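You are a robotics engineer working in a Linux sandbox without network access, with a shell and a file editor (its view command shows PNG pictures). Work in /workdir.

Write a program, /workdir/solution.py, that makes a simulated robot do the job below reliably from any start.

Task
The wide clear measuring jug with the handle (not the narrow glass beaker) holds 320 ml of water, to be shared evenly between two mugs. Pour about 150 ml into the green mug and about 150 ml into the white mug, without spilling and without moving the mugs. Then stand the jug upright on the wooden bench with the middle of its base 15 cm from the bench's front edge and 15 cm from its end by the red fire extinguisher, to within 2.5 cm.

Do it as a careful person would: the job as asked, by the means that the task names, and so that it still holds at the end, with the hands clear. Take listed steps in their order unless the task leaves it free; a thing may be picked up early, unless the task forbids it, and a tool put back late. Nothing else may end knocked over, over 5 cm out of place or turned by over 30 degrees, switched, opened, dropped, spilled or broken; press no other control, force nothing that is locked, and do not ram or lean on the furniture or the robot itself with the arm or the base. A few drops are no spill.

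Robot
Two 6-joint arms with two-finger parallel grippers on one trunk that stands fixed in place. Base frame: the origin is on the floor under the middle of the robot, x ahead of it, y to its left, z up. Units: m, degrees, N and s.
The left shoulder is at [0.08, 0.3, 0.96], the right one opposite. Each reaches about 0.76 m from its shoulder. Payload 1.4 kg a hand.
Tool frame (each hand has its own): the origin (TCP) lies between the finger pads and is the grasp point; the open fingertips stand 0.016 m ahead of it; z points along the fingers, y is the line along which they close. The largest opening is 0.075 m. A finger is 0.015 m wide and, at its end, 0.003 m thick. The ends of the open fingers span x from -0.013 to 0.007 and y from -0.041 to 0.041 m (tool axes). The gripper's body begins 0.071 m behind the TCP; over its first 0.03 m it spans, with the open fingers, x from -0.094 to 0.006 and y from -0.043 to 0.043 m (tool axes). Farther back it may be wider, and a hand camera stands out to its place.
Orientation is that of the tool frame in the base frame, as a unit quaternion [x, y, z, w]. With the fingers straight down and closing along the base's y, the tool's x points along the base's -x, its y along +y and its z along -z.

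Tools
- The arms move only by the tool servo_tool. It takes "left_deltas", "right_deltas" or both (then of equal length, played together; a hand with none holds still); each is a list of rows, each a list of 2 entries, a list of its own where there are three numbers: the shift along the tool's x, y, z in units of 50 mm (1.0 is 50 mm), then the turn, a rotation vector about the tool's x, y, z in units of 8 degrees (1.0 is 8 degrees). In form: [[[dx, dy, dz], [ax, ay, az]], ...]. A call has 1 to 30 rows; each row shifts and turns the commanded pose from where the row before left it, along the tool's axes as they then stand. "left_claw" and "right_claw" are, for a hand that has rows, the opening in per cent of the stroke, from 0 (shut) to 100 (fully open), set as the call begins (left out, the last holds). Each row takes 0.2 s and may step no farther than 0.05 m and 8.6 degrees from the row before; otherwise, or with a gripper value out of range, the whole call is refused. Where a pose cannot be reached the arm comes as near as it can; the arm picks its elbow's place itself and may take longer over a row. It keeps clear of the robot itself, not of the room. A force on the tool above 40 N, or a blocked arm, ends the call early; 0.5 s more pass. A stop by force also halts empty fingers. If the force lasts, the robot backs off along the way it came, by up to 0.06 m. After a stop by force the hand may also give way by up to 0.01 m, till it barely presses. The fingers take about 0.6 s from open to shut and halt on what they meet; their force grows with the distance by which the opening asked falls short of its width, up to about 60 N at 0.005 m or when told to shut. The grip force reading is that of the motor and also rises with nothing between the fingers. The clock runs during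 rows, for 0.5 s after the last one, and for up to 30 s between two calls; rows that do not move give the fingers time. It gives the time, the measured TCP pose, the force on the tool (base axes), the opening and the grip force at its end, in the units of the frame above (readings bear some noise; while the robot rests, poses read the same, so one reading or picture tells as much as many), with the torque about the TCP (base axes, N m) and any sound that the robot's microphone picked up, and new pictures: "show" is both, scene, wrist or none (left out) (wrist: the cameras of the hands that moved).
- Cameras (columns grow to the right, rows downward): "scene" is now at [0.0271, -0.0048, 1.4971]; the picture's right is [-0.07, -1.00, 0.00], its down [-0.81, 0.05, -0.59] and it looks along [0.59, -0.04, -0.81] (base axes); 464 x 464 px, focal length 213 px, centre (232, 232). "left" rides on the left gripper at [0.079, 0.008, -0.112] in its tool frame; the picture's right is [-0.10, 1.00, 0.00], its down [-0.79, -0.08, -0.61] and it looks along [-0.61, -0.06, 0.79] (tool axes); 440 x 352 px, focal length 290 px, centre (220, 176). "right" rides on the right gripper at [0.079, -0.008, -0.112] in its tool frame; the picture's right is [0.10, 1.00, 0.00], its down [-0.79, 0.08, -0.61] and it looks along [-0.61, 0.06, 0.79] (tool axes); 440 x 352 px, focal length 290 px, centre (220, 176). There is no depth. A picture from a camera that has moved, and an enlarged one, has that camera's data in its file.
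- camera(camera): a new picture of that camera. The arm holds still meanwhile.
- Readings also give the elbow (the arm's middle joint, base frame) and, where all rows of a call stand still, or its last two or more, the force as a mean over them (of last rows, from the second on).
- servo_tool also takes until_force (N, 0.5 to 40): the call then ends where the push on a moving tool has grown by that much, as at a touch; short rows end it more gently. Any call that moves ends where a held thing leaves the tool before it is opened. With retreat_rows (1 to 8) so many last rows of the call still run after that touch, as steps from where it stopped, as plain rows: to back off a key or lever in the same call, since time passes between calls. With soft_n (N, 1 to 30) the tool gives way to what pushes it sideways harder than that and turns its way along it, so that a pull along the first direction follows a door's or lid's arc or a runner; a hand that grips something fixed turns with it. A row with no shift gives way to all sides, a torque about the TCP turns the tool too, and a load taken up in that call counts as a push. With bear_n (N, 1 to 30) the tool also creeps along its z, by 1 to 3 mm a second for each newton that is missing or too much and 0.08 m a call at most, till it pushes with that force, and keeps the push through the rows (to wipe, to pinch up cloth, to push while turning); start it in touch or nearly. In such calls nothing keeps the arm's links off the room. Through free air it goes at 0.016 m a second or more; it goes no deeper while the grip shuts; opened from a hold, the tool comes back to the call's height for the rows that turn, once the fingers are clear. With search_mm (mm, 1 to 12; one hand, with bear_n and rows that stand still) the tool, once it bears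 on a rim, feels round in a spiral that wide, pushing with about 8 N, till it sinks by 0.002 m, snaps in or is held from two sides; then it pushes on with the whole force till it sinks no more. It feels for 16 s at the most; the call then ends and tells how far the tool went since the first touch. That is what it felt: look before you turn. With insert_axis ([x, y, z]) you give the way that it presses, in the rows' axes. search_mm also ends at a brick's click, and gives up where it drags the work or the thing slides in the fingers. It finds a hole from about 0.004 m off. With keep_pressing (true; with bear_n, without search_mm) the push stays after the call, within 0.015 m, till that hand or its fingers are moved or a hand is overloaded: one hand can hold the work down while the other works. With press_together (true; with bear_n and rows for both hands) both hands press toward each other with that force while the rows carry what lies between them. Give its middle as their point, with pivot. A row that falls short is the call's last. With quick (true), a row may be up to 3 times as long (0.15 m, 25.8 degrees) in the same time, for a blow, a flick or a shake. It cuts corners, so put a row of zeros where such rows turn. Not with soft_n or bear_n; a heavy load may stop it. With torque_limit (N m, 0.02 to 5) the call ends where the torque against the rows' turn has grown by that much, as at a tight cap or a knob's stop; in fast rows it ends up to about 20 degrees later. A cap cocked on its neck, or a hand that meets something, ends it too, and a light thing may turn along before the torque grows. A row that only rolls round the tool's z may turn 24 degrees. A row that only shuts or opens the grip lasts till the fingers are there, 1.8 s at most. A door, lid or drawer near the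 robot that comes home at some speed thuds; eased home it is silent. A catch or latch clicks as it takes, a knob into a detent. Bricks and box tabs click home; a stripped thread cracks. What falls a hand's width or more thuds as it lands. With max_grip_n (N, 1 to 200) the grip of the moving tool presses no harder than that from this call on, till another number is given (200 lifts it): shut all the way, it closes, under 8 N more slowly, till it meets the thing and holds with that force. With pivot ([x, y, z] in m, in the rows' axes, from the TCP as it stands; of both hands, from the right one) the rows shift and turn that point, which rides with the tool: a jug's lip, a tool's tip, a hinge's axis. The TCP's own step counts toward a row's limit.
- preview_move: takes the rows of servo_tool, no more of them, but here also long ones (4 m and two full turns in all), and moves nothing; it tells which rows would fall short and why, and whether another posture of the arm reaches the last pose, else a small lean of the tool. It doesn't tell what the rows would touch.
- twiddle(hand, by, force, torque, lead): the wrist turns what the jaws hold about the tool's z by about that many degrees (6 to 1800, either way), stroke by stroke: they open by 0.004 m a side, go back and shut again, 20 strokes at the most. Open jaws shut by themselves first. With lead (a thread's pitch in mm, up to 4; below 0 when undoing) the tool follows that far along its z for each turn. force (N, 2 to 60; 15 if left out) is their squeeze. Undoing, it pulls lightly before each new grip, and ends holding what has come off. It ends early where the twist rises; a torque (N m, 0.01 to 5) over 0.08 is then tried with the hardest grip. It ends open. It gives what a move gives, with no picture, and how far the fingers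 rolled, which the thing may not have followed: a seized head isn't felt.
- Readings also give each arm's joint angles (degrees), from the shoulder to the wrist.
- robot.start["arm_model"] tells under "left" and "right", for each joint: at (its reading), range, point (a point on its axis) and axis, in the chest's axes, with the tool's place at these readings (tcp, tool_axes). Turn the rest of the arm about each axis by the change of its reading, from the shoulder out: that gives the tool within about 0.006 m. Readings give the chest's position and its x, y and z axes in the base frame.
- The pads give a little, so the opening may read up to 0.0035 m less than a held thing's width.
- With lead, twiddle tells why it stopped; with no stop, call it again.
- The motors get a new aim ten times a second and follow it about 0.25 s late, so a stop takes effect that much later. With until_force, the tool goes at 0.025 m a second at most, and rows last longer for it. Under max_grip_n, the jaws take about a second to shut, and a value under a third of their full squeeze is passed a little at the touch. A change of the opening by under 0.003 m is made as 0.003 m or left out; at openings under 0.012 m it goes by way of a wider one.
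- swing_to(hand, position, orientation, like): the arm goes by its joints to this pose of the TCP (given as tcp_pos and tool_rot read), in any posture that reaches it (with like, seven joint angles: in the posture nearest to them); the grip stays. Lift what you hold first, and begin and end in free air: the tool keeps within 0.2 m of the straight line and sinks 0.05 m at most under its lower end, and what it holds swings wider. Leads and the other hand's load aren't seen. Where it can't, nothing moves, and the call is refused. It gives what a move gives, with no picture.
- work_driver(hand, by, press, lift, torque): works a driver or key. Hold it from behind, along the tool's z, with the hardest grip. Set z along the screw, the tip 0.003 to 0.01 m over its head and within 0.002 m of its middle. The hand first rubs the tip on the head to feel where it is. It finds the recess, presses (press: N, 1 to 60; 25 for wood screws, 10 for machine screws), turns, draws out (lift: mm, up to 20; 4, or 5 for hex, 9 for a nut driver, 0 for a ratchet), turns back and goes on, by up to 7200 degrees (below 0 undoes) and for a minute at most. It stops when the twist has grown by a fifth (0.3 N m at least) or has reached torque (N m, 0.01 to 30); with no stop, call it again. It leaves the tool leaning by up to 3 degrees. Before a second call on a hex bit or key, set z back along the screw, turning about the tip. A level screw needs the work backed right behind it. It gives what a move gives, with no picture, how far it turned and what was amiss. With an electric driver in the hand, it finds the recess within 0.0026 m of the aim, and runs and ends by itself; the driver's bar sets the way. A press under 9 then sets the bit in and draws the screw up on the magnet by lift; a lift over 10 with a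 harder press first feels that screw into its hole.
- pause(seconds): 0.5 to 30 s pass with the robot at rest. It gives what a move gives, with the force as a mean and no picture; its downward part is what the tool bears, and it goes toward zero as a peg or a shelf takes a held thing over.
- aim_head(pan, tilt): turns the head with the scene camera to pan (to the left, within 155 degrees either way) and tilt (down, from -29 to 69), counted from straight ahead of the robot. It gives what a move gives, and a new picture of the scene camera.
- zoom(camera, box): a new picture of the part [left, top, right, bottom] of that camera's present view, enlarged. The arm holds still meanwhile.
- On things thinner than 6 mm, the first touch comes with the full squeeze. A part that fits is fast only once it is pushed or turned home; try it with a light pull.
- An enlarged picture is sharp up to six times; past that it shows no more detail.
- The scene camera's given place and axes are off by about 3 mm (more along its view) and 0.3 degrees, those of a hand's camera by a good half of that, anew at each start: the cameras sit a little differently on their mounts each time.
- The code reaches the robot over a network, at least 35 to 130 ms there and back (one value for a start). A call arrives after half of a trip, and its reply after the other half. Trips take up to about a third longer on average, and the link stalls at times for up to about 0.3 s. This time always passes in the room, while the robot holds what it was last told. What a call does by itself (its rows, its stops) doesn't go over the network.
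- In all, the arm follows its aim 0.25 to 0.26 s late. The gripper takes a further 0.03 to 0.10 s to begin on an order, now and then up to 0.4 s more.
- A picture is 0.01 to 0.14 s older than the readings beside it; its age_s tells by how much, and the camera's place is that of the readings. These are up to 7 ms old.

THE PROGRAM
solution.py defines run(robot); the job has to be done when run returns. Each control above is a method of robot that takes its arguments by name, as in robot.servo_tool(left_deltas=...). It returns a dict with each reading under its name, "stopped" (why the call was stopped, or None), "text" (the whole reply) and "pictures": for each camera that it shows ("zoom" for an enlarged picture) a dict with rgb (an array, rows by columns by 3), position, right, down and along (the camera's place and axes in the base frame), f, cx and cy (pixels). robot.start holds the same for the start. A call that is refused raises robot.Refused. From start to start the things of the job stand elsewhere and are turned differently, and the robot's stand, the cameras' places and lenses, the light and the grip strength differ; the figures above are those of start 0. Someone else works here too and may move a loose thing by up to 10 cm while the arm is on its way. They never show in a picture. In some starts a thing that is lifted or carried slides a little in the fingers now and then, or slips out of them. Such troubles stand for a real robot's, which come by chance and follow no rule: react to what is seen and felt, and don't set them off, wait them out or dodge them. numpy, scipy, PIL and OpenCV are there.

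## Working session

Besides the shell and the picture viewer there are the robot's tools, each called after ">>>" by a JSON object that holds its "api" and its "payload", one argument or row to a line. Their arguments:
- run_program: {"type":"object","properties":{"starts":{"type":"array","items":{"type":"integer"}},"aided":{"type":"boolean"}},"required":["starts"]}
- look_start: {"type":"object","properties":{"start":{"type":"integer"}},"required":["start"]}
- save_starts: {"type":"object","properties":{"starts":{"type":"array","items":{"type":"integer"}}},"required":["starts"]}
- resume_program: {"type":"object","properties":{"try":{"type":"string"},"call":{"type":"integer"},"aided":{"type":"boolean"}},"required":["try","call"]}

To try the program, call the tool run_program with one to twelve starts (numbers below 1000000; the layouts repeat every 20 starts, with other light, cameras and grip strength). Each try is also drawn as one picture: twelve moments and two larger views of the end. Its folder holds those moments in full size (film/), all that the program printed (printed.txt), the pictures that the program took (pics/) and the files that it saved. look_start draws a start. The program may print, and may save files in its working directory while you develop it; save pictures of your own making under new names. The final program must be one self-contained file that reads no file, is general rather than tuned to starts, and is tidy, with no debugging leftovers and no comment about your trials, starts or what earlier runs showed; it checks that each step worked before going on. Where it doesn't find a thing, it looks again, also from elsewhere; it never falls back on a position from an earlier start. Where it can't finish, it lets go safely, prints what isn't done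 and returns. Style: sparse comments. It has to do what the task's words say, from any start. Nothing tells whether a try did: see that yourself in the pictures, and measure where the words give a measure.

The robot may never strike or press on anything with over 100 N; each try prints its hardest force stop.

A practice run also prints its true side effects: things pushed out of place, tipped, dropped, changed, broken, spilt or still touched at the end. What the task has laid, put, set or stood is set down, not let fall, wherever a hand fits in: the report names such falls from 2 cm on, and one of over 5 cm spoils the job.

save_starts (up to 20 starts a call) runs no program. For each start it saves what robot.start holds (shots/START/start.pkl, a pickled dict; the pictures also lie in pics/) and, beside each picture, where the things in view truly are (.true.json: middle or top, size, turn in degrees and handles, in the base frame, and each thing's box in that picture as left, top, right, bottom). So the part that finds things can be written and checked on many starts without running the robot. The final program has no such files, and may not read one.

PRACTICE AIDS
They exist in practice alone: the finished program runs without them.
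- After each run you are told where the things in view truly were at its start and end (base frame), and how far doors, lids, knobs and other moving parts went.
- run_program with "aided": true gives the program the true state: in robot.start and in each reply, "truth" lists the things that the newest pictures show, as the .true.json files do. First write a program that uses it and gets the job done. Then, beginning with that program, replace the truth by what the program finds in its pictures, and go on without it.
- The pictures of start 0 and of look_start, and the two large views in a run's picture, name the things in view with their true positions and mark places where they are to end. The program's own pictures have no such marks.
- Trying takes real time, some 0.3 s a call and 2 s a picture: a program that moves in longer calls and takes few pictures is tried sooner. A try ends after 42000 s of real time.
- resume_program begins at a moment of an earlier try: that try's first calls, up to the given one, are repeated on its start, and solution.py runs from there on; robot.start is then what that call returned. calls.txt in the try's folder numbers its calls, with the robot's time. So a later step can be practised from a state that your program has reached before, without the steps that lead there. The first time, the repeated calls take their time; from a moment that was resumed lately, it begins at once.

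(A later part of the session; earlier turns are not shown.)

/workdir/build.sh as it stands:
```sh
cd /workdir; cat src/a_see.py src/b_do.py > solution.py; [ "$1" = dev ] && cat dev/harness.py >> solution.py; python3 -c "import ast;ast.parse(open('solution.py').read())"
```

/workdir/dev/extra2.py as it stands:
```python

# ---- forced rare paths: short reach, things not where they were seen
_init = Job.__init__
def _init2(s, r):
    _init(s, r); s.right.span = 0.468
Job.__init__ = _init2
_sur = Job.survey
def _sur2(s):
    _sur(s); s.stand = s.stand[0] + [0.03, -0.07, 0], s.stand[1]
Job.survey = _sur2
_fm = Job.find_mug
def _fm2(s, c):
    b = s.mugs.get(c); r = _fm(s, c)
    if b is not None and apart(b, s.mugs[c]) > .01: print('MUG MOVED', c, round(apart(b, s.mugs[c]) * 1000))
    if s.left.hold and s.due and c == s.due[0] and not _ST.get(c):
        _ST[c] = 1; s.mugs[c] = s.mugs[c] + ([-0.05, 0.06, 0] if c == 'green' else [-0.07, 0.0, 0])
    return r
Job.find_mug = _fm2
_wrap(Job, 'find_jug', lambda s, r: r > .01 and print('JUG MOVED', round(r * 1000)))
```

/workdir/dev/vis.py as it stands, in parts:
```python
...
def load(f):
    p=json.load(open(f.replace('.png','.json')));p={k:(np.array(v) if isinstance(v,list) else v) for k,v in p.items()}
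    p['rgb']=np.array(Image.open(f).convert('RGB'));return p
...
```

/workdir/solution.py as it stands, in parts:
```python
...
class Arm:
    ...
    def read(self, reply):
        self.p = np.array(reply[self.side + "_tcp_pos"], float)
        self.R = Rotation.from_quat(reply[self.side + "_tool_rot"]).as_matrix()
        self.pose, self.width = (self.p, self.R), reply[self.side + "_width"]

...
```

>>> {"api": "run_program", "payload": {
  "starts": [7010,1110,332,2003]
}}

```text
start 7010: the program ran to its end; ended at 313 s after 163 calls; force stops 0; side effects: none; picture: runs/028_start7010/film.png
truly, at the start (base frame, m): measuring jug middle [0.652, 0.246, 0.932], turned 90.0 degrees; mug middle [0.623, 0.078, 0.907], turned -5.0 degrees; mug middle [0.651, -0.072, 0.907], turned -100.0 degrees; wash bench top [0.84, 0.16, 0.86], turned -90.0 degrees; lab beaker middle [0.63, 0.4, 0.907], turned 90.0 degrees; teaspoon middle [0.71, 0.5, 0.867], turned -180.0 degrees
truly, at the end (base frame, m): measuring jug middle [0.69, -0.243, 0.932], turned 25.0 degrees; mug middle [0.623, 0.078, 0.907], turned -5.0 degrees; mug middle [0.651, -0.072, 0.907], turned -100.0 degrees; wash bench top [0.84, 0.16, 0.86], turned -90.0 degrees; lab beaker middle [0.63, 0.4, 0.907], turned 90.0 degrees; spray nozzle middle [0.61, 0.53, 0.875], turned 90.0 degrees; spray nozzle middle [0.61, 0.59, 0.875], turned 90.0 degrees; teaspoon middle [0.71, 0.5, 0.867], turned -180.0 degrees; spray nozzle middle [0.61, 0.65, 0.875], turned 90.0 degrees
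truly, parts that move: nozzle rig hood turns from 0 (shut) to 100 (open) degrees: -0 at the start, -0 to -0 on the way, -0 at the end; nozzle rig pump button slides from 0 (shut) to 4 (open) mm: -0 at the start, -0 to -0 on the way, -0 at the end; ultrasonic bath start button slides from 0 (shut) to 4 (open) mm: -0 at the start, -0 to -0 on the way, -0 at the end; kettle lid turns from 0 (shut) to 82 (open) degrees: -0 at the start, -0 to -0 on the way, -0 at the end; kettle switch turns from 0 (shut) to 14 (open) degrees: 0 at the start, 0 to 0 on the way, 0 at the end
JUG MOVED 76
MUG MOVED green 78
MUG MOVED white 69
Done: the green mug holds about 148 ml.
Done: the white mug holds about 145 ml.
Done: the jug stands 6 mm from its place.
WATERS g182 110 g163 148 w15 145
FINAL [147, 145] time 308.6 widths 97 97 97 97 97 97 97 94 97 97 94 94 94 74 74 74 74

start 1110: the program ran to its end; ended at 271 s after 133 calls; force stops 0; side effects: none; picture: runs/028_start1110/film.png
truly, at the start (base frame, m): measuring jug middle [0.652, 0.246, 0.932], turned 90.0 degrees; mug middle [0.623, 0.078, 0.907], turned -5.0 degrees; mug middle [0.651, -0.072, 0.907], turned -100.0 degrees; wash bench top [0.84, 0.16, 0.86], turned -90.0 degrees; lab beaker middle [0.63, 0.4, 0.907], turned 90.0 degrees; teaspoon middle [0.71, 0.5, 0.867], turned -180.0 degrees
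truly, at the end (base frame, m): measuring jug middle [0.684, -0.24, 0.932], turned 29.0 degrees; mug middle [0.623, 0.078, 0.907], turned -5.0 degrees; mug middle [0.651, -0.072, 0.907], turned -100.0 degrees; wash bench top [0.84, 0.16, 0.86], turned -90.0 degrees; lab beaker middle [0.63, 0.4, 0.907], turned 90.0 degrees; spray nozzle middle [0.61, 0.53, 0.875], turned 90.0 degrees; spray nozzle middle [0.61, 0.59, 0.875], turned 90.0 degrees; teaspoon middle [0.71, 0.5, 0.867], turned -180.0 degrees; spray nozzle middle [0.61, 0.65, 0.875], turned 90.0 degrees
truly, parts that move: nozzle rig hood turns from 0 (shut) to 100 (open) degrees: -0 at the start, -0 to -0 on the way, -0 at the end; nozzle rig pump button slides from 0 (shut) to 4 (open) mm: -0 at the start, -0 to -0 on the way, -0 at the end; ultrasonic bath start button slides from 0 (shut) to 4 (open) mm: -0 at the start, -0 to -0 on the way, -0 at the end; kettle lid turns from 0 (shut) to 82 (open) degrees: -0 at the start, -0 to -0 on the way, -0 at the end; kettle switch turns from 0 (shut) to 14 (open) degrees: 0 at the start, 0 to 0 on the way, 0 at the end
JUG MOVED 76
MUG MOVED green 78
MUG MOVED white 69
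Done: the green mug holds about 146 ml.
Done: the white mug holds about 154 ml.
Done: the jug stands 10 mm from its place.
WATERS g182 106 g159 146 w17 137 w9 155
FINAL [146, 154] time 266.0 widths 99 98 98 98 98 98 98 98 98 98 96 94 94 94 83 82

start 332: the program ran to its end; ended at 253 s after 136 calls; force stops 0; side effects: none; picture: runs/028_start332/film.png
truly, at the start (base frame, m): measuring jug middle [0.58, 0.235, 0.932], turned 90.0 degrees; mug middle [0.556, 0.04, 0.907], turned 22.0 degrees; mug middle [0.569, -0.101, 0.907], turned 7.0 degrees; wash bench top [0.79, 0.16, 0.86], turned -90.0 degrees; lab beaker middle [0.58, 0.4, 0.907], turned 90.0 degrees; spray nozzle middle [0.56, 0.53, 0.875], turned 90.0 degrees; teaspoon middle [0.66, 0.5, 0.867], turned -180.0 degrees; nozzle rig hood middle [0.789, 0.321, 1.051], turned to -0.0 degrees (shut 0.0, open 100.0)
truly, at the end (base frame, m): measuring jug middle [0.644, -0.237, 0.932], turned 28.0 degrees; mug middle [0.556, 0.04, 0.907], turned 22.0 degrees; mug middle [0.569, -0.101, 0.907], turned 7.0 degrees; wash bench top [0.79, 0.16, 0.86], turned -90.0 degrees; lab beaker middle [0.58, 0.4, 0.907], turned 90.0 degrees; spray nozzle middle [0.56, 0.53, 0.875], turned 90.0 degrees; teaspoon middle [0.66, 0.5, 0.867], turned -180.0 degrees; spray nozzle middle [0.56, 0.65, 0.875], turned 90.0 degrees; nozzle rig hood middle [0.789, 0.321, 1.051], turned to -0.0 degrees (shut 0.0, open 100.0)
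truly, parts that move: nozzle rig hood turns from 0 (shut) to 100 (open) degrees: -0 at the start, -0 to -0 on the way, -0 at the end; nozzle rig pump button slides from 0 (shut) to 4 (open) mm: -0 at the start, -0 to -0 on the way, -0 at the end; ultrasonic bath start button slides from 0 (shut) to 4 (open) mm: -0 at the start, -0 to -0 on the way, -0 at the end; kettle lid turns from 0 (shut) to 82 (open) degrees: -0 at the start, -0 to -0 on the way, -0 at the end; kettle switch turns from 0 (shut) to 14 (open) degrees: 0 at the start, 0 to 0 on the way, 0 at the end
JUG MOVED 76
MUG MOVED green 78
MUG MOVED white 70
Done: the green mug holds about 149 ml.
Done: the white mug holds about 150 ml.
Done: the jug stands 3 mm from its place.
WATERS g182 118 g172 149 w14 150
FINAL [149, 150] time 249.5 widths 90 90 90 90 90 85 85 85 80 80 80 69 69 76 76

start 2003: the program ran to its end; ended at 267 s after 132 calls; force stops 0; side effects: none; picture: runs/028_start2003/film.png
truly, at the start (base frame, m): measuring jug middle [0.581, 0.18, 0.932], turned 90.0 degrees; mug middle [0.561, 0.015, 0.907], turned -179.0 degrees; mug middle [0.586, -0.106, 0.907], turned 13.0 degrees; wash bench top [0.79, 0.11, 0.86], turned -90.0 degrees; lab beaker middle [0.58, 0.35, 0.907], turned 90.0 degrees; spray nozzle middle [0.56, 0.48, 0.875], turned 90.0 degrees; nozzle rig hood middle [0.789, 0.271, 1.051], turned to -0.0 degrees (shut 0.0, open 100.0)
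truly, at the end (base frame, m): measuring jug middle [0.644, -0.293, 0.932], turned 26.0 degrees; mug middle [0.561, 0.015, 0.907], turned -178.0 degrees; mug middle [0.586, -0.106, 0.907], turned 13.0 degrees; wash bench top [0.79, 0.11, 0.86], turned -90.0 degrees; lab beaker middle [0.58, 0.35, 0.907], turned 90.0 degrees; spray nozzle middle [0.56, 0.48, 0.875], turned 90.0 degrees; teaspoon middle [0.66, 0.45, 0.867], turned -180.0 degrees; nozzle rig hood middle [0.789, 0.271, 1.051], turned to -0.0 degrees (shut 0.0, open 100.0)
truly, parts that move: nozzle rig hood turns from 0 (shut) to 100 (open) degrees: -0 at the start, -0 to -0 on the way, -0 at the end; ultrasonic bath start button slides from 0 (shut) to 4 (open) mm: -0 at the start, -0 to -0 on the way, -0 at the end; nozzle rig pump button slides from 0 (shut) to 4 (open) mm: -0 at the start, -0 to -0 on the way, -0 at the end; ultrasonic bath timer dial turns from 0 (shut) to 90 (open) degrees: 0 at the start, 0 to 0 on the way, 0 at the end; kettle lid turns from 0 (shut) to 82 (open) degrees: -0 at the start, -0 to -0 on the way, -0 at the end; kettle switch turns from 0 (shut) to 14 (open) degrees: 0 at the start, 0 to 0 on the way, 0 at the end
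JUG MOVED 76
MUG MOVED green 78
MUG MOVED white 70
Done: the green mug holds about 150 ml.
Done: the white mug holds about 148 ml.
Done: the jug stands 2 mm from its place.
WATERS g182 122 g175 150 w13 148
FINAL [150, 147] time 262.5 widths 99 97 97 97 97 97 97 97 97 97 95 95 95 84 82
```

```bash
cd /workdir; for s in 7010 1110; do echo == $s; grep -E " right |sight<put|find_jug" runs/028_start$s/dbg.txt | tail -n 40 | grep -E "tilt" | cut -c1-160; done; python3 - <<'E'
import json,glob
for n in (3,6):
    T=json.load(open(glob.glob(f'/workdir/shots/{n}/pics/*scene*.true.json')[0]));T=T if isinstance(T,list) else T['things']
    print(n,[(o['centre'],o['yaw']) for o in T if o['name'].startswith('mug')])
E
grep -E "mug score" runs/028_start2003/dbg.txt | cut -c1-110
```

```text
== 7010
111  207.0 right 8 err [-0.9  0.   8.4] [-2.  -1.9  0.7] w 0.0074 tilt 3.6 base z 113 lead 16
118  220.4 right 4 err [-1.  -6.1  4.7] [-1.  -1.4 -0.5] w 0.0074 tilt 4.9 base z 137 lead 13
119  223.8 right 14 err [1.7 1.8 3.6] [ 1.   0.7 -0.4] w 0.0074 tilt 2.6 base z 140 lead 8
120  227.8 right 17 err [-2.7 -0.9  1.7] [-0.1  0.5  0.1] w 0.0066 tilt 3.5 base z 65 lead 9
121  227.8 FIT sight<put_down<deliver jug score 1.27 at [ 638.1 -246.1  932.1] moved [-6.2 -3.7 -3.1] [ 2.3 -3.5 -1.3] tilt 7.3 yaw -64.1 
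122  232.2 right 6 err [-1.6 -1.1  1.6] [ 0.4 -0.  -0.1] w 0.0066 tilt 4.1 base z 31 lead 10
123  232.2 FIT sight<put_down<deliver jug score 1.24 at [ 643.8 -246.8  891.4] moved [ 3.1 -1.6 -3.7] [ 0.1 -0.3 -0.1] tilt 4.3 yaw -62.9 
124  236.0 right 5 err [-0.7  0.4 -2.7] [0.  0.3 0.1] w 0.0066 tilt 3.7 base z 13 lead 11
125  237.4 right 4 err [2.5 0.2 5.5] [ 0.  -0.4  0.2] w 0.0066 tilt 4.4 base z 6 lead 7
126  239.6 right 8 err [-2.7 -2.  -4.5] [-0.6  0.8 -0. ] w 0.0066 tilt 3.6 base z 1 lead 6
130  248.6 FIT finder<search<find_jug jug score 1.44 at [ 651.8 -250.2  861.2] moved [-0.6 -6.8 -6.7] [-0.  -0.2  1.7] tilt 0.2 yaw -61.0 
145  279.4 right 11 err [-4.1 -1.8 -9.2] [-1.5  0.1  0.3] w 0.0074 tilt 1.5 base z 11 lead 34
148  283.9 right 5 err [ 3.2 -1.3  4.4] [-0.6 -0.3 -0. ] w 0.0074 tilt 4.4 base z 67 lead 29
149  283.9 FIT sight<put_down<deliver jug score 1.19 at [ 650.1 -249.9  928.5] moved [ 6.   2.2 -3.3] [-0.1 -0.3 -3.1] tilt 4.7 yaw -65.5 
150  288.4 right 6 err [-6.1  2.6 18. ] [ 0.2 -1.2 -0.2] w 0.0074 tilt 5.2 base z 47 lead 15
151  288.4 FIT sight<put_down<deliver jug score 1.29 at [ 643.7 -236.4  918.3] moved [-10.    2.6   8.3] [-0.2  0.6  2.8] tilt 4.6 yaw -59.8 
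152  292.9 right 7 err [ 0.5  2.4 -4.1] [-0.  -0.1  1.1] w 0.0074 tilt 4.1 base z 38 lead 18
153  294.4 right 4 err [ 0.  -1.2  0.9] [-0.2  0.4 -0.2] w 0.0074 tilt 3.6 base z 27 lead 17
154  295.8 right 4 err [ 1.  -0.7 -0.5] [ 0.   0.2 -0.3] w 0.0074 tilt 3.8 base z 14 lead 17
155  297.2 right 4 err [ 2.7 -0.4  1.5] [ 0.  -0.7 -0.1] w 0.0074 tilt 4.7 base z 4 lead 14
156  299.4 right 8 err [-0.6  0.8 -0.1] [-0.1 -0.4 -0.1] w 0.0074 tilt 5.1 base z 4 lead 1
160  308.6 FIT finder<search<find_jug jug score 1.27 at [ 671.5 -245.9  865.6] moved [ 2.   0.6 -1.9] [ 0.1  0.2 -1.4] tilt 0.2 yaw -63.7 
== 1110
  9    9.0 FIT finder<search<find_jug jug score 1.54 at [650.5 228.6 864.1] moved [ 3.3  0.1 -0.5] [0.2 0.1 0.5] tilt 0.2 yaw 0.5 
 12    9.0 FIT finder<search<find_jug jug score 0.23 at [693.3 129.7 863.4] moved [-21.1 -19.9  -0.4] [ -0.2  -0.  -28.9] tilt 0.2 yaw -28.4 
 14    9.0 FIT finder<search<find_jug jug score 1.54 at [650.3 228.6 864.2] moved [ 3.1  0.  -0.4] [0.2 0.1 0.5] tilt 0.2 yaw 0.5 
 17   30.4 FIT finder<search<find_jug jug score 1.54 at [650.2 228.4 864.3] moved [ 0.2 -0.5 -0.1] [0.1 0.1 0.1] tilt 0.2 yaw 0.6 
 21   37.0 FIT finder<search<find_jug jug score 1.56 at [650.2 228.5 864.2] moved [ 0.2 -0.5 -0.3] [ 0.2  0.1 -0.1] tilt 0.2 yaw 0.5 
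 25   44.2 FIT finder<search<find_jug jug score 1.53 at [649.5 228.4 864.8] moved [-0.4 -0.7  0.3] [0.2 0.1 0.1] tilt 0.2 yaw 0.6 
110  220.6 right 8 err [ 0.4 -1.5  8.8] [-2.6 -1.9  0.7] w 0.0082 tilt 4.0 base z 109 lead 15
117  235.0 right 4 err [ 0.  -3.9  3.6] [-0.3 -0.9 -0.9] w 0.0080 tilt 2.9 base z 141 lead 13
118  238.6 right 15 err [1.4 1.9 1.3] [ 1.   0.7 -0.1] w 0.0080 tilt 2.1 base z 143 lead 11
119  242.7 right 17 err [-4.6 -2.9  2.5] [0.2 0.4 0.1] w 0.0080 tilt 3.6 base z 66 lead 11
120  242.7 FIT sight<put_down<deliver jug score 1.15 at [ 629.1 -260.   932.3] moved [ -2.6 -11.1   1.1] [1.2 0.1 0.1] tilt 3.7 yaw -60.8 
121  247.4 right 7 err [-0.9 -1.   3.8] [-0.2 -0.5  0.2] w 0.0080 tilt 4.5 base z 32 lead 10
122  247.4 FIT sight<put_down<deliver jug score 1.21 at [ 656.6 -250.5  896.7] moved [-0.1 -0.1  0.5] [0.1 0.2 0.1] tilt 4.3 yaw -60.7 
123  251.8 right 5 err [-0.8 -0.1 -4.9] [-0.2  0.6 -0.1] w 0.0080 tilt 3.4 base z 15 lead 13
124  253.2 right 4 err [ 3.  -0.3  5.8] [-0.1 -0.6  0. ] w 0.0080 tilt 4.6 base z 9 lead 8
125  254.5 right 3 err [ 2.3 -0.2  2.7] [-0.  -0.7 -0.2] w 0.0082 tilt 4.7 base z 3 lead 7
126  256.7 right 8 err [-1.1 -2.9 -0.6] [-0.2  0.5 -0.1] w 0.0080 tilt 4.2 base z 2 lead 3
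130  266.0 FIT finder<search<find_jug jug score 1.40 at [ 665.5 -249.1  864.6] moved [-2.2 -0.6 -3.1] [0.1 0.1 0.7] tilt 0.2 yaw -60.3 
3 [([0.561, 0.015, 0.907], -179.0), ([0.586, -0.106, 0.907], 13.0)]
6 [([0.577, 0.065, 0.907], -16.0), ([0.604, -0.106, 0.907], 174.0)]
  5    9.0 FIT finder<search<find_mug mug score 0.84 at [587.9  16.4 858. ] moved [-0.1  0.4 -2. ] [-0.  0.  0
  7    9.0 FIT finder<search<find_mug mug score 0.89 at [ 573.8 -108.3  862.7] moved [-2.2 -0.3  2.7] [-0. -0.
 37   60.2 FIT finder<search<find_mug mug score 0.84 at [587.7  16.3 858.1] moved [-0.2 -0.   0.1] [-0. -0.  0
 38   60.2 FIT finder<search<find_mug mug score 0.91 at [ 573.7 -108.3  862.7] moved [-0.1  0.  -0. ] [-0. -0.
 42   69.0 FIT finder<search<find_mug mug score 0.17 at [563.5  92.1 885.1] moved [25.8 15.7 27. ] [0. 0. 0.] 
 44   69.0 FIT finder<search<find_mug mug score 0.84 at [587.6  16.3 858.2] moved [-0.4  0.3 -2.2] [-0.  0.  0
 47   75.7 FIT finder<search<find_mug mug score 0.84 at [587.5  16.3 858.3] moved [-0.1  0.   0.1] [-0. -0. -0
 48   75.7 FIT finder<search<find_mug mug score 0.91 at [ 573.7 -108.3  862.7] moved [-0. -0.  0.] [-0. -0.  0
 52   82.7 FIT finder<search<find_mug mug score 0.84 at [587.6  16.3 858.2] moved [ 0.1 -0.  -0.1] [-0. -0. -0
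 56   87.5 FIT finder<search<find_mug mug score 0.84 at [587.8  16.3 858. ] moved [ 0.2  0.  -0.2] [-0. -0.  0
 60  100.8 FIT finder<search<find_mug mug score 0.84 at [587.7  16.3 858.1] moved [-0.1 -0.   0.1] [-0. -0. -0
 64  112.3 FIT finder<search<find_mug mug score 0.84 at [587.7  16.3 858.2] moved [-0.  0.  0.] [-0.  0. -0.] 
 67  116.0 FIT finder<search<find_mug mug score 0.84 at [587.9  16.3 857.9] moved [ 0.2  0.  -0.2] [-0.  0. -0
 68  116.0 FIT finder<search<find_mug mug score 0.91 at [ 573.8 -108.3  862.7] moved [ 0.1  0.  -0.1] [-0. -0.
 72  128.9 FIT finder<search<find_mug mug score 0.18 at [ 533.7 -103.9  869.2] moved [29.9  4.4  6.6] [ 0. -0.
 74  128.9 FIT finder<search<find_mug mug score 0.89 at [ 573.4 -108.3  863. ] moved [-2.6 -0.3  2.6] [ 0. -0.
 76  128.9 FIT finder<search<find_mug mug score 0.81 at [588.   16.4 857.7] moved [ 0.1  0.1 -0.2] [-0. -0. -0
 77  128.9 FIT finder<search<find_mug mug score 0.92 at [ 573.6 -108.3  862.8] moved [ 0.1  0.  -0.2] [-0. -0.
 81  150.7 FIT finder<search<find_mug mug score 0.91 at [ 573.9 -108.3  862.5] moved [ 0.3 -0.1 -0.3] [-0. -0.
 85  158.0 FIT finder<search<find_mug mug score 0.92 at [ 574.  -108.4  862.5] moved [ 0.1 -0.  -0.1] [-0. -0.
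 89  176.3 FIT finder<search<find_mug mug score 0.92 at [ 573.8 -108.3  862.7] moved [-0.2  0.1  0.2] [-0. -0.
131  262.5 FIT finder<search<find_mug mug score 0.84 at [588.   16.4 857.9] moved [ 0.  -0.   0.2] [-0.  0.  0
132  262.5 FIT finder<search<find_mug mug score 0.92 at [ 573.8 -108.3  862.7] moved [0.  0.  0.1] [-0. -0. -0
```

```bash
cd /workdir && sed -n '95,540p' src/b_do.py | grep -n "" | sed -n '1,60p'; awk 'length>118{print FILENAME": "FNR": "length}' src/*.py; python3 -m pyflakes --version 2>/dev/null
```

```text
1:    def grip(self, opening, **options):
2:        self.play([self.pose] * 7, claw=opening, **options)
3:
4:    def bear(self, kg, rise=0.0):
5:        """Takes up that much of the jug's weight, or gives it over to what else holds the jug."""
6:        self.lead = kg * LEAD_PER_KG
7:        self.play(between(self.pose, (self.p + rise * UP, self.R), 8 + int(rise / 0.007)))
8:
9:    def let_go(self):
10:        """Opens the fingers and draws them back: off the handle, or up from the rim."""
11:        if self.hold:
12:            self.bear(0)
13:        self.hold = None
14:        self.grip(45)
15:        away = -self.R[:, 2] if self.side == "left" else 0.4 * UP - 0.75 * self.R[:, 2]
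16:        self.move(self.p + 0.08 * away, self.R, 0.06)
17:
18:    def withdraw(self):
19:        self.move(*self.park, speed=0.25)
20:        self.note_empty()
21:
22:    def jug(self):
23:        """Where the held jug is by the readings and the last sight of it."""
24:        return self.p + self.R @ self.hold[0], self.R @ self.hold[1]
25:
26:    def note_jug(self, origin, R):
27:        self.hold = self.R.T @ (origin - self.p), self.R.T @ R
28:
29:    def pose_for(self, point, place, R):
30:        """The tool's pose that brings a point of the held jug to a place, with the jug turned so."""
31:        turned = R @ self.hold[1].T
32:        return place - R @ point - turned @ self.hold[0], turned
33:
34:    def carry(self, point, place, R, speed=0.08, spin=16):
35:        self.move(*self.pose_for(point, place, R), speed, spin, self.hold[0] + self.hold[1] @ point)
36:
37:    def within_reach(self, place, upright):
38:        """The held jug's pose at a place; at the end of the reach it leans a little, then falls short."""
39:        def excess(R):
40:            p, R = self.pose_for(ZERO, place, R)
41:            return max(np.linalg.norm(p + R @ WRIST - SHOULDERS[self.side]) - self.span, 0)
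42:
43:        R = rot("y", -min(excess(upright) / 0.006, 4)) @ upright
44:        return place + [-excess(R), 0, -0.05 * R[0, 2]], R
45:
46:
47:# ---- The job
48:
49:FILL, SHARE = 320, 150
50:BENCH_GUESS = 0.86
51:HEAD_POSES = (0, 48), (-12, 42), (12, 52)
52:HANDLE_GRIP = np.array([0.007, 0.0955, 0.088])
53:RIM_GRIP = np.array([0.006, -0.057, 0.125]), rot("x", 3.7) @ tool(0, 38)
54:LEFT_AT_TILT = np.array([[400, 320, 245, 170, 131, 85, 47, 23, 12, 3],
55:                         [52.7, 58, 63, 68.3, 71.3, 75, 78.5, 81.2, 83, 85.5]])
56:
57:
58:def tilt_leaving(ml):
59:    return np.interp(-ml, -LEFT_AT_TILT[0], LEFT_AT_TILT[1])
60:
```

```bash
cd /workdir && sh build.sh && cp solution.py dev/solution_v7_final.py && grep -nE "open\(|pickle|dbg|truth|harness|_ST" solution.py; wc -l solution.py; python3 - <<'E'
import ast,re
s=open('/workdir/solution.py').read();t=ast.parse(s)
names=[n.name for n in ast.walk(t) if isinstance(n,(ast.FunctionDef,ast.ClassDef))]
names+=[x.id for n in t.body if isinstance(n,ast.Assign) for tg in n.targets for x in ast.walk(tg) if isinstance(x,ast.Name)]
print('unused:',[n for n in names if len(re.findall(r'\b'+n+r'\b',s))<2])
E
sed -n '/^# ---- The job/,$p' solution.py | sed -n '/# Setting down/,$p'
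```

```text
298:        wood = labels == 1 + np.argmax(stats[1:, cv2.CC_STAT_AREA])
849 solution.py
unused: ['run']
    # Setting down

    def put_down(self, arm, place):
        upright = rot("z", yaw_of(arm.jug()[1]))
        for way, speed in (([-0.03, 0, 0.06], 0.12), ([0, 0, 0.025], 0.07)):
            arm.carry(ZERO, *arm.within_reach(place + way, upright), speed, 25)
            self.sight(arm, 0.012, 3)
        place, R = arm.within_reach(place, upright)
        for _ in range(5):
            gap = arm.jug()[0][2] - place[2]
            if gap < 0.003:
                break
            arm.carry(ZERO, place + max(gap - 0.012, -0.003) * UP, R, 0.04)
        self.stand = place, upright
        arm.let_go()
        arm.withdraw()

    def deliver(self, place):
        """Takes the jug in the right hand past the mugs and stands it at a place."""
        arm = self.right
        if abs(arm.jug()[0][1] - place[1]) > 0.04:
            x, z = min(arm.p[0], 0.55), self.bench + 0.25
            arm.move(np.r_[x, arm.p[1], z], arm.R, 0.08)
            arm.move(np.r_[x, place[1] + RIM_GRIP[0][1], z], RIM_GRIP[1], 0.15, 30)
        self.put_down(arm, place)

    def bring_back(self):
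        """Holds the jug in the left hand upright over the place that it was taken from."""
        self.raise_jug()
        self.left.carry(ZERO, self.stand[0] + 0.14 * UP, self.stand[1])

    def put_back(self):
        self.bring_back()
        place = self.stand[0]
        # If a slide has left the fingers pointing up, the hand's camera needs the room before the bench.
        if self.left.R[2, 2] > -0.07:
            place = np.r_[self.goal[0] - 0.085, place[1:]]
        self.put_down(self.left, place)

    # The whole

    def step(self):
        """Does what comes next from the state that things are in."""
        if self.goal is None:
            self.survey()
        elif self.right.hold:
            self.insist(self.right)
            self.deliver(self.goal)
        elif self.left.hold and self.due:
            self.pour()
        elif self.left.hold:
            self.hand_over()
        else:
            self.find_jug()
            if self.due or self.stand[0][1] > 0.05:
                self.take_by_handle()
            elif apart(self.stand[0], self.goal) > 0.014 + 0.002 * self.troubles:
                self.take_from_bench()
            else:
                self.placed = True

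    def recover(self):
        """Takes free hands away, and a tipped jug back from the brink and into full view."""
        left, right = self.left, self.right
        for arm, free in ((right, not right.hold), (left, right.hold or not left.hold)):
            if free and apart(arm.p, arm.park[0]) > 0.02:
                arm.let_go()
                arm.withdraw()
        if left.hold and tilt_of(left.jug()[1]) > 28:
            origin, R = left.jug()
            left.carry(LIP, origin + R @ LIP + 0.06 * UP, R @ rot("x", -15))
            self.bring_back()

    def attempt(self, action, *args):
        try:
            action(*args)
            return True
        except (Trouble, self.robot.Refused) as trouble:
            print("Trouble:", trouble)
            self.troubles += 1
            return False

    def do(self):
        for _ in range(24):
            if self.placed or self.troubles > 5:
                break
            if not self.attempt(self.step):
                self.attempt(self.recover)
        for nearer in (0, 0.04, 0.08):
            if self.right.hold:
                self.attempt(self.deliver, self.goal - [nearer, 0, 0])
            elif self.left.hold:
                self.attempt(self.put_back)
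        self.report()

    def report(self):
        for colour, ml in self.water.items():
            done = colour not in self.due and abs(ml - SHARE) < 20
            print("%s: the %s mug holds about %d ml." % ("Done" if done else "Not done", colour, ml))
        if self.placed:
            print("Done: the jug stands %.0f mm from its place." % (1000 * apart(self.stand[0], self.goal)))
        else:
            print("Not done: the jug was not seen standing at its place.")


def run(robot):
    Job(robot).do()
```

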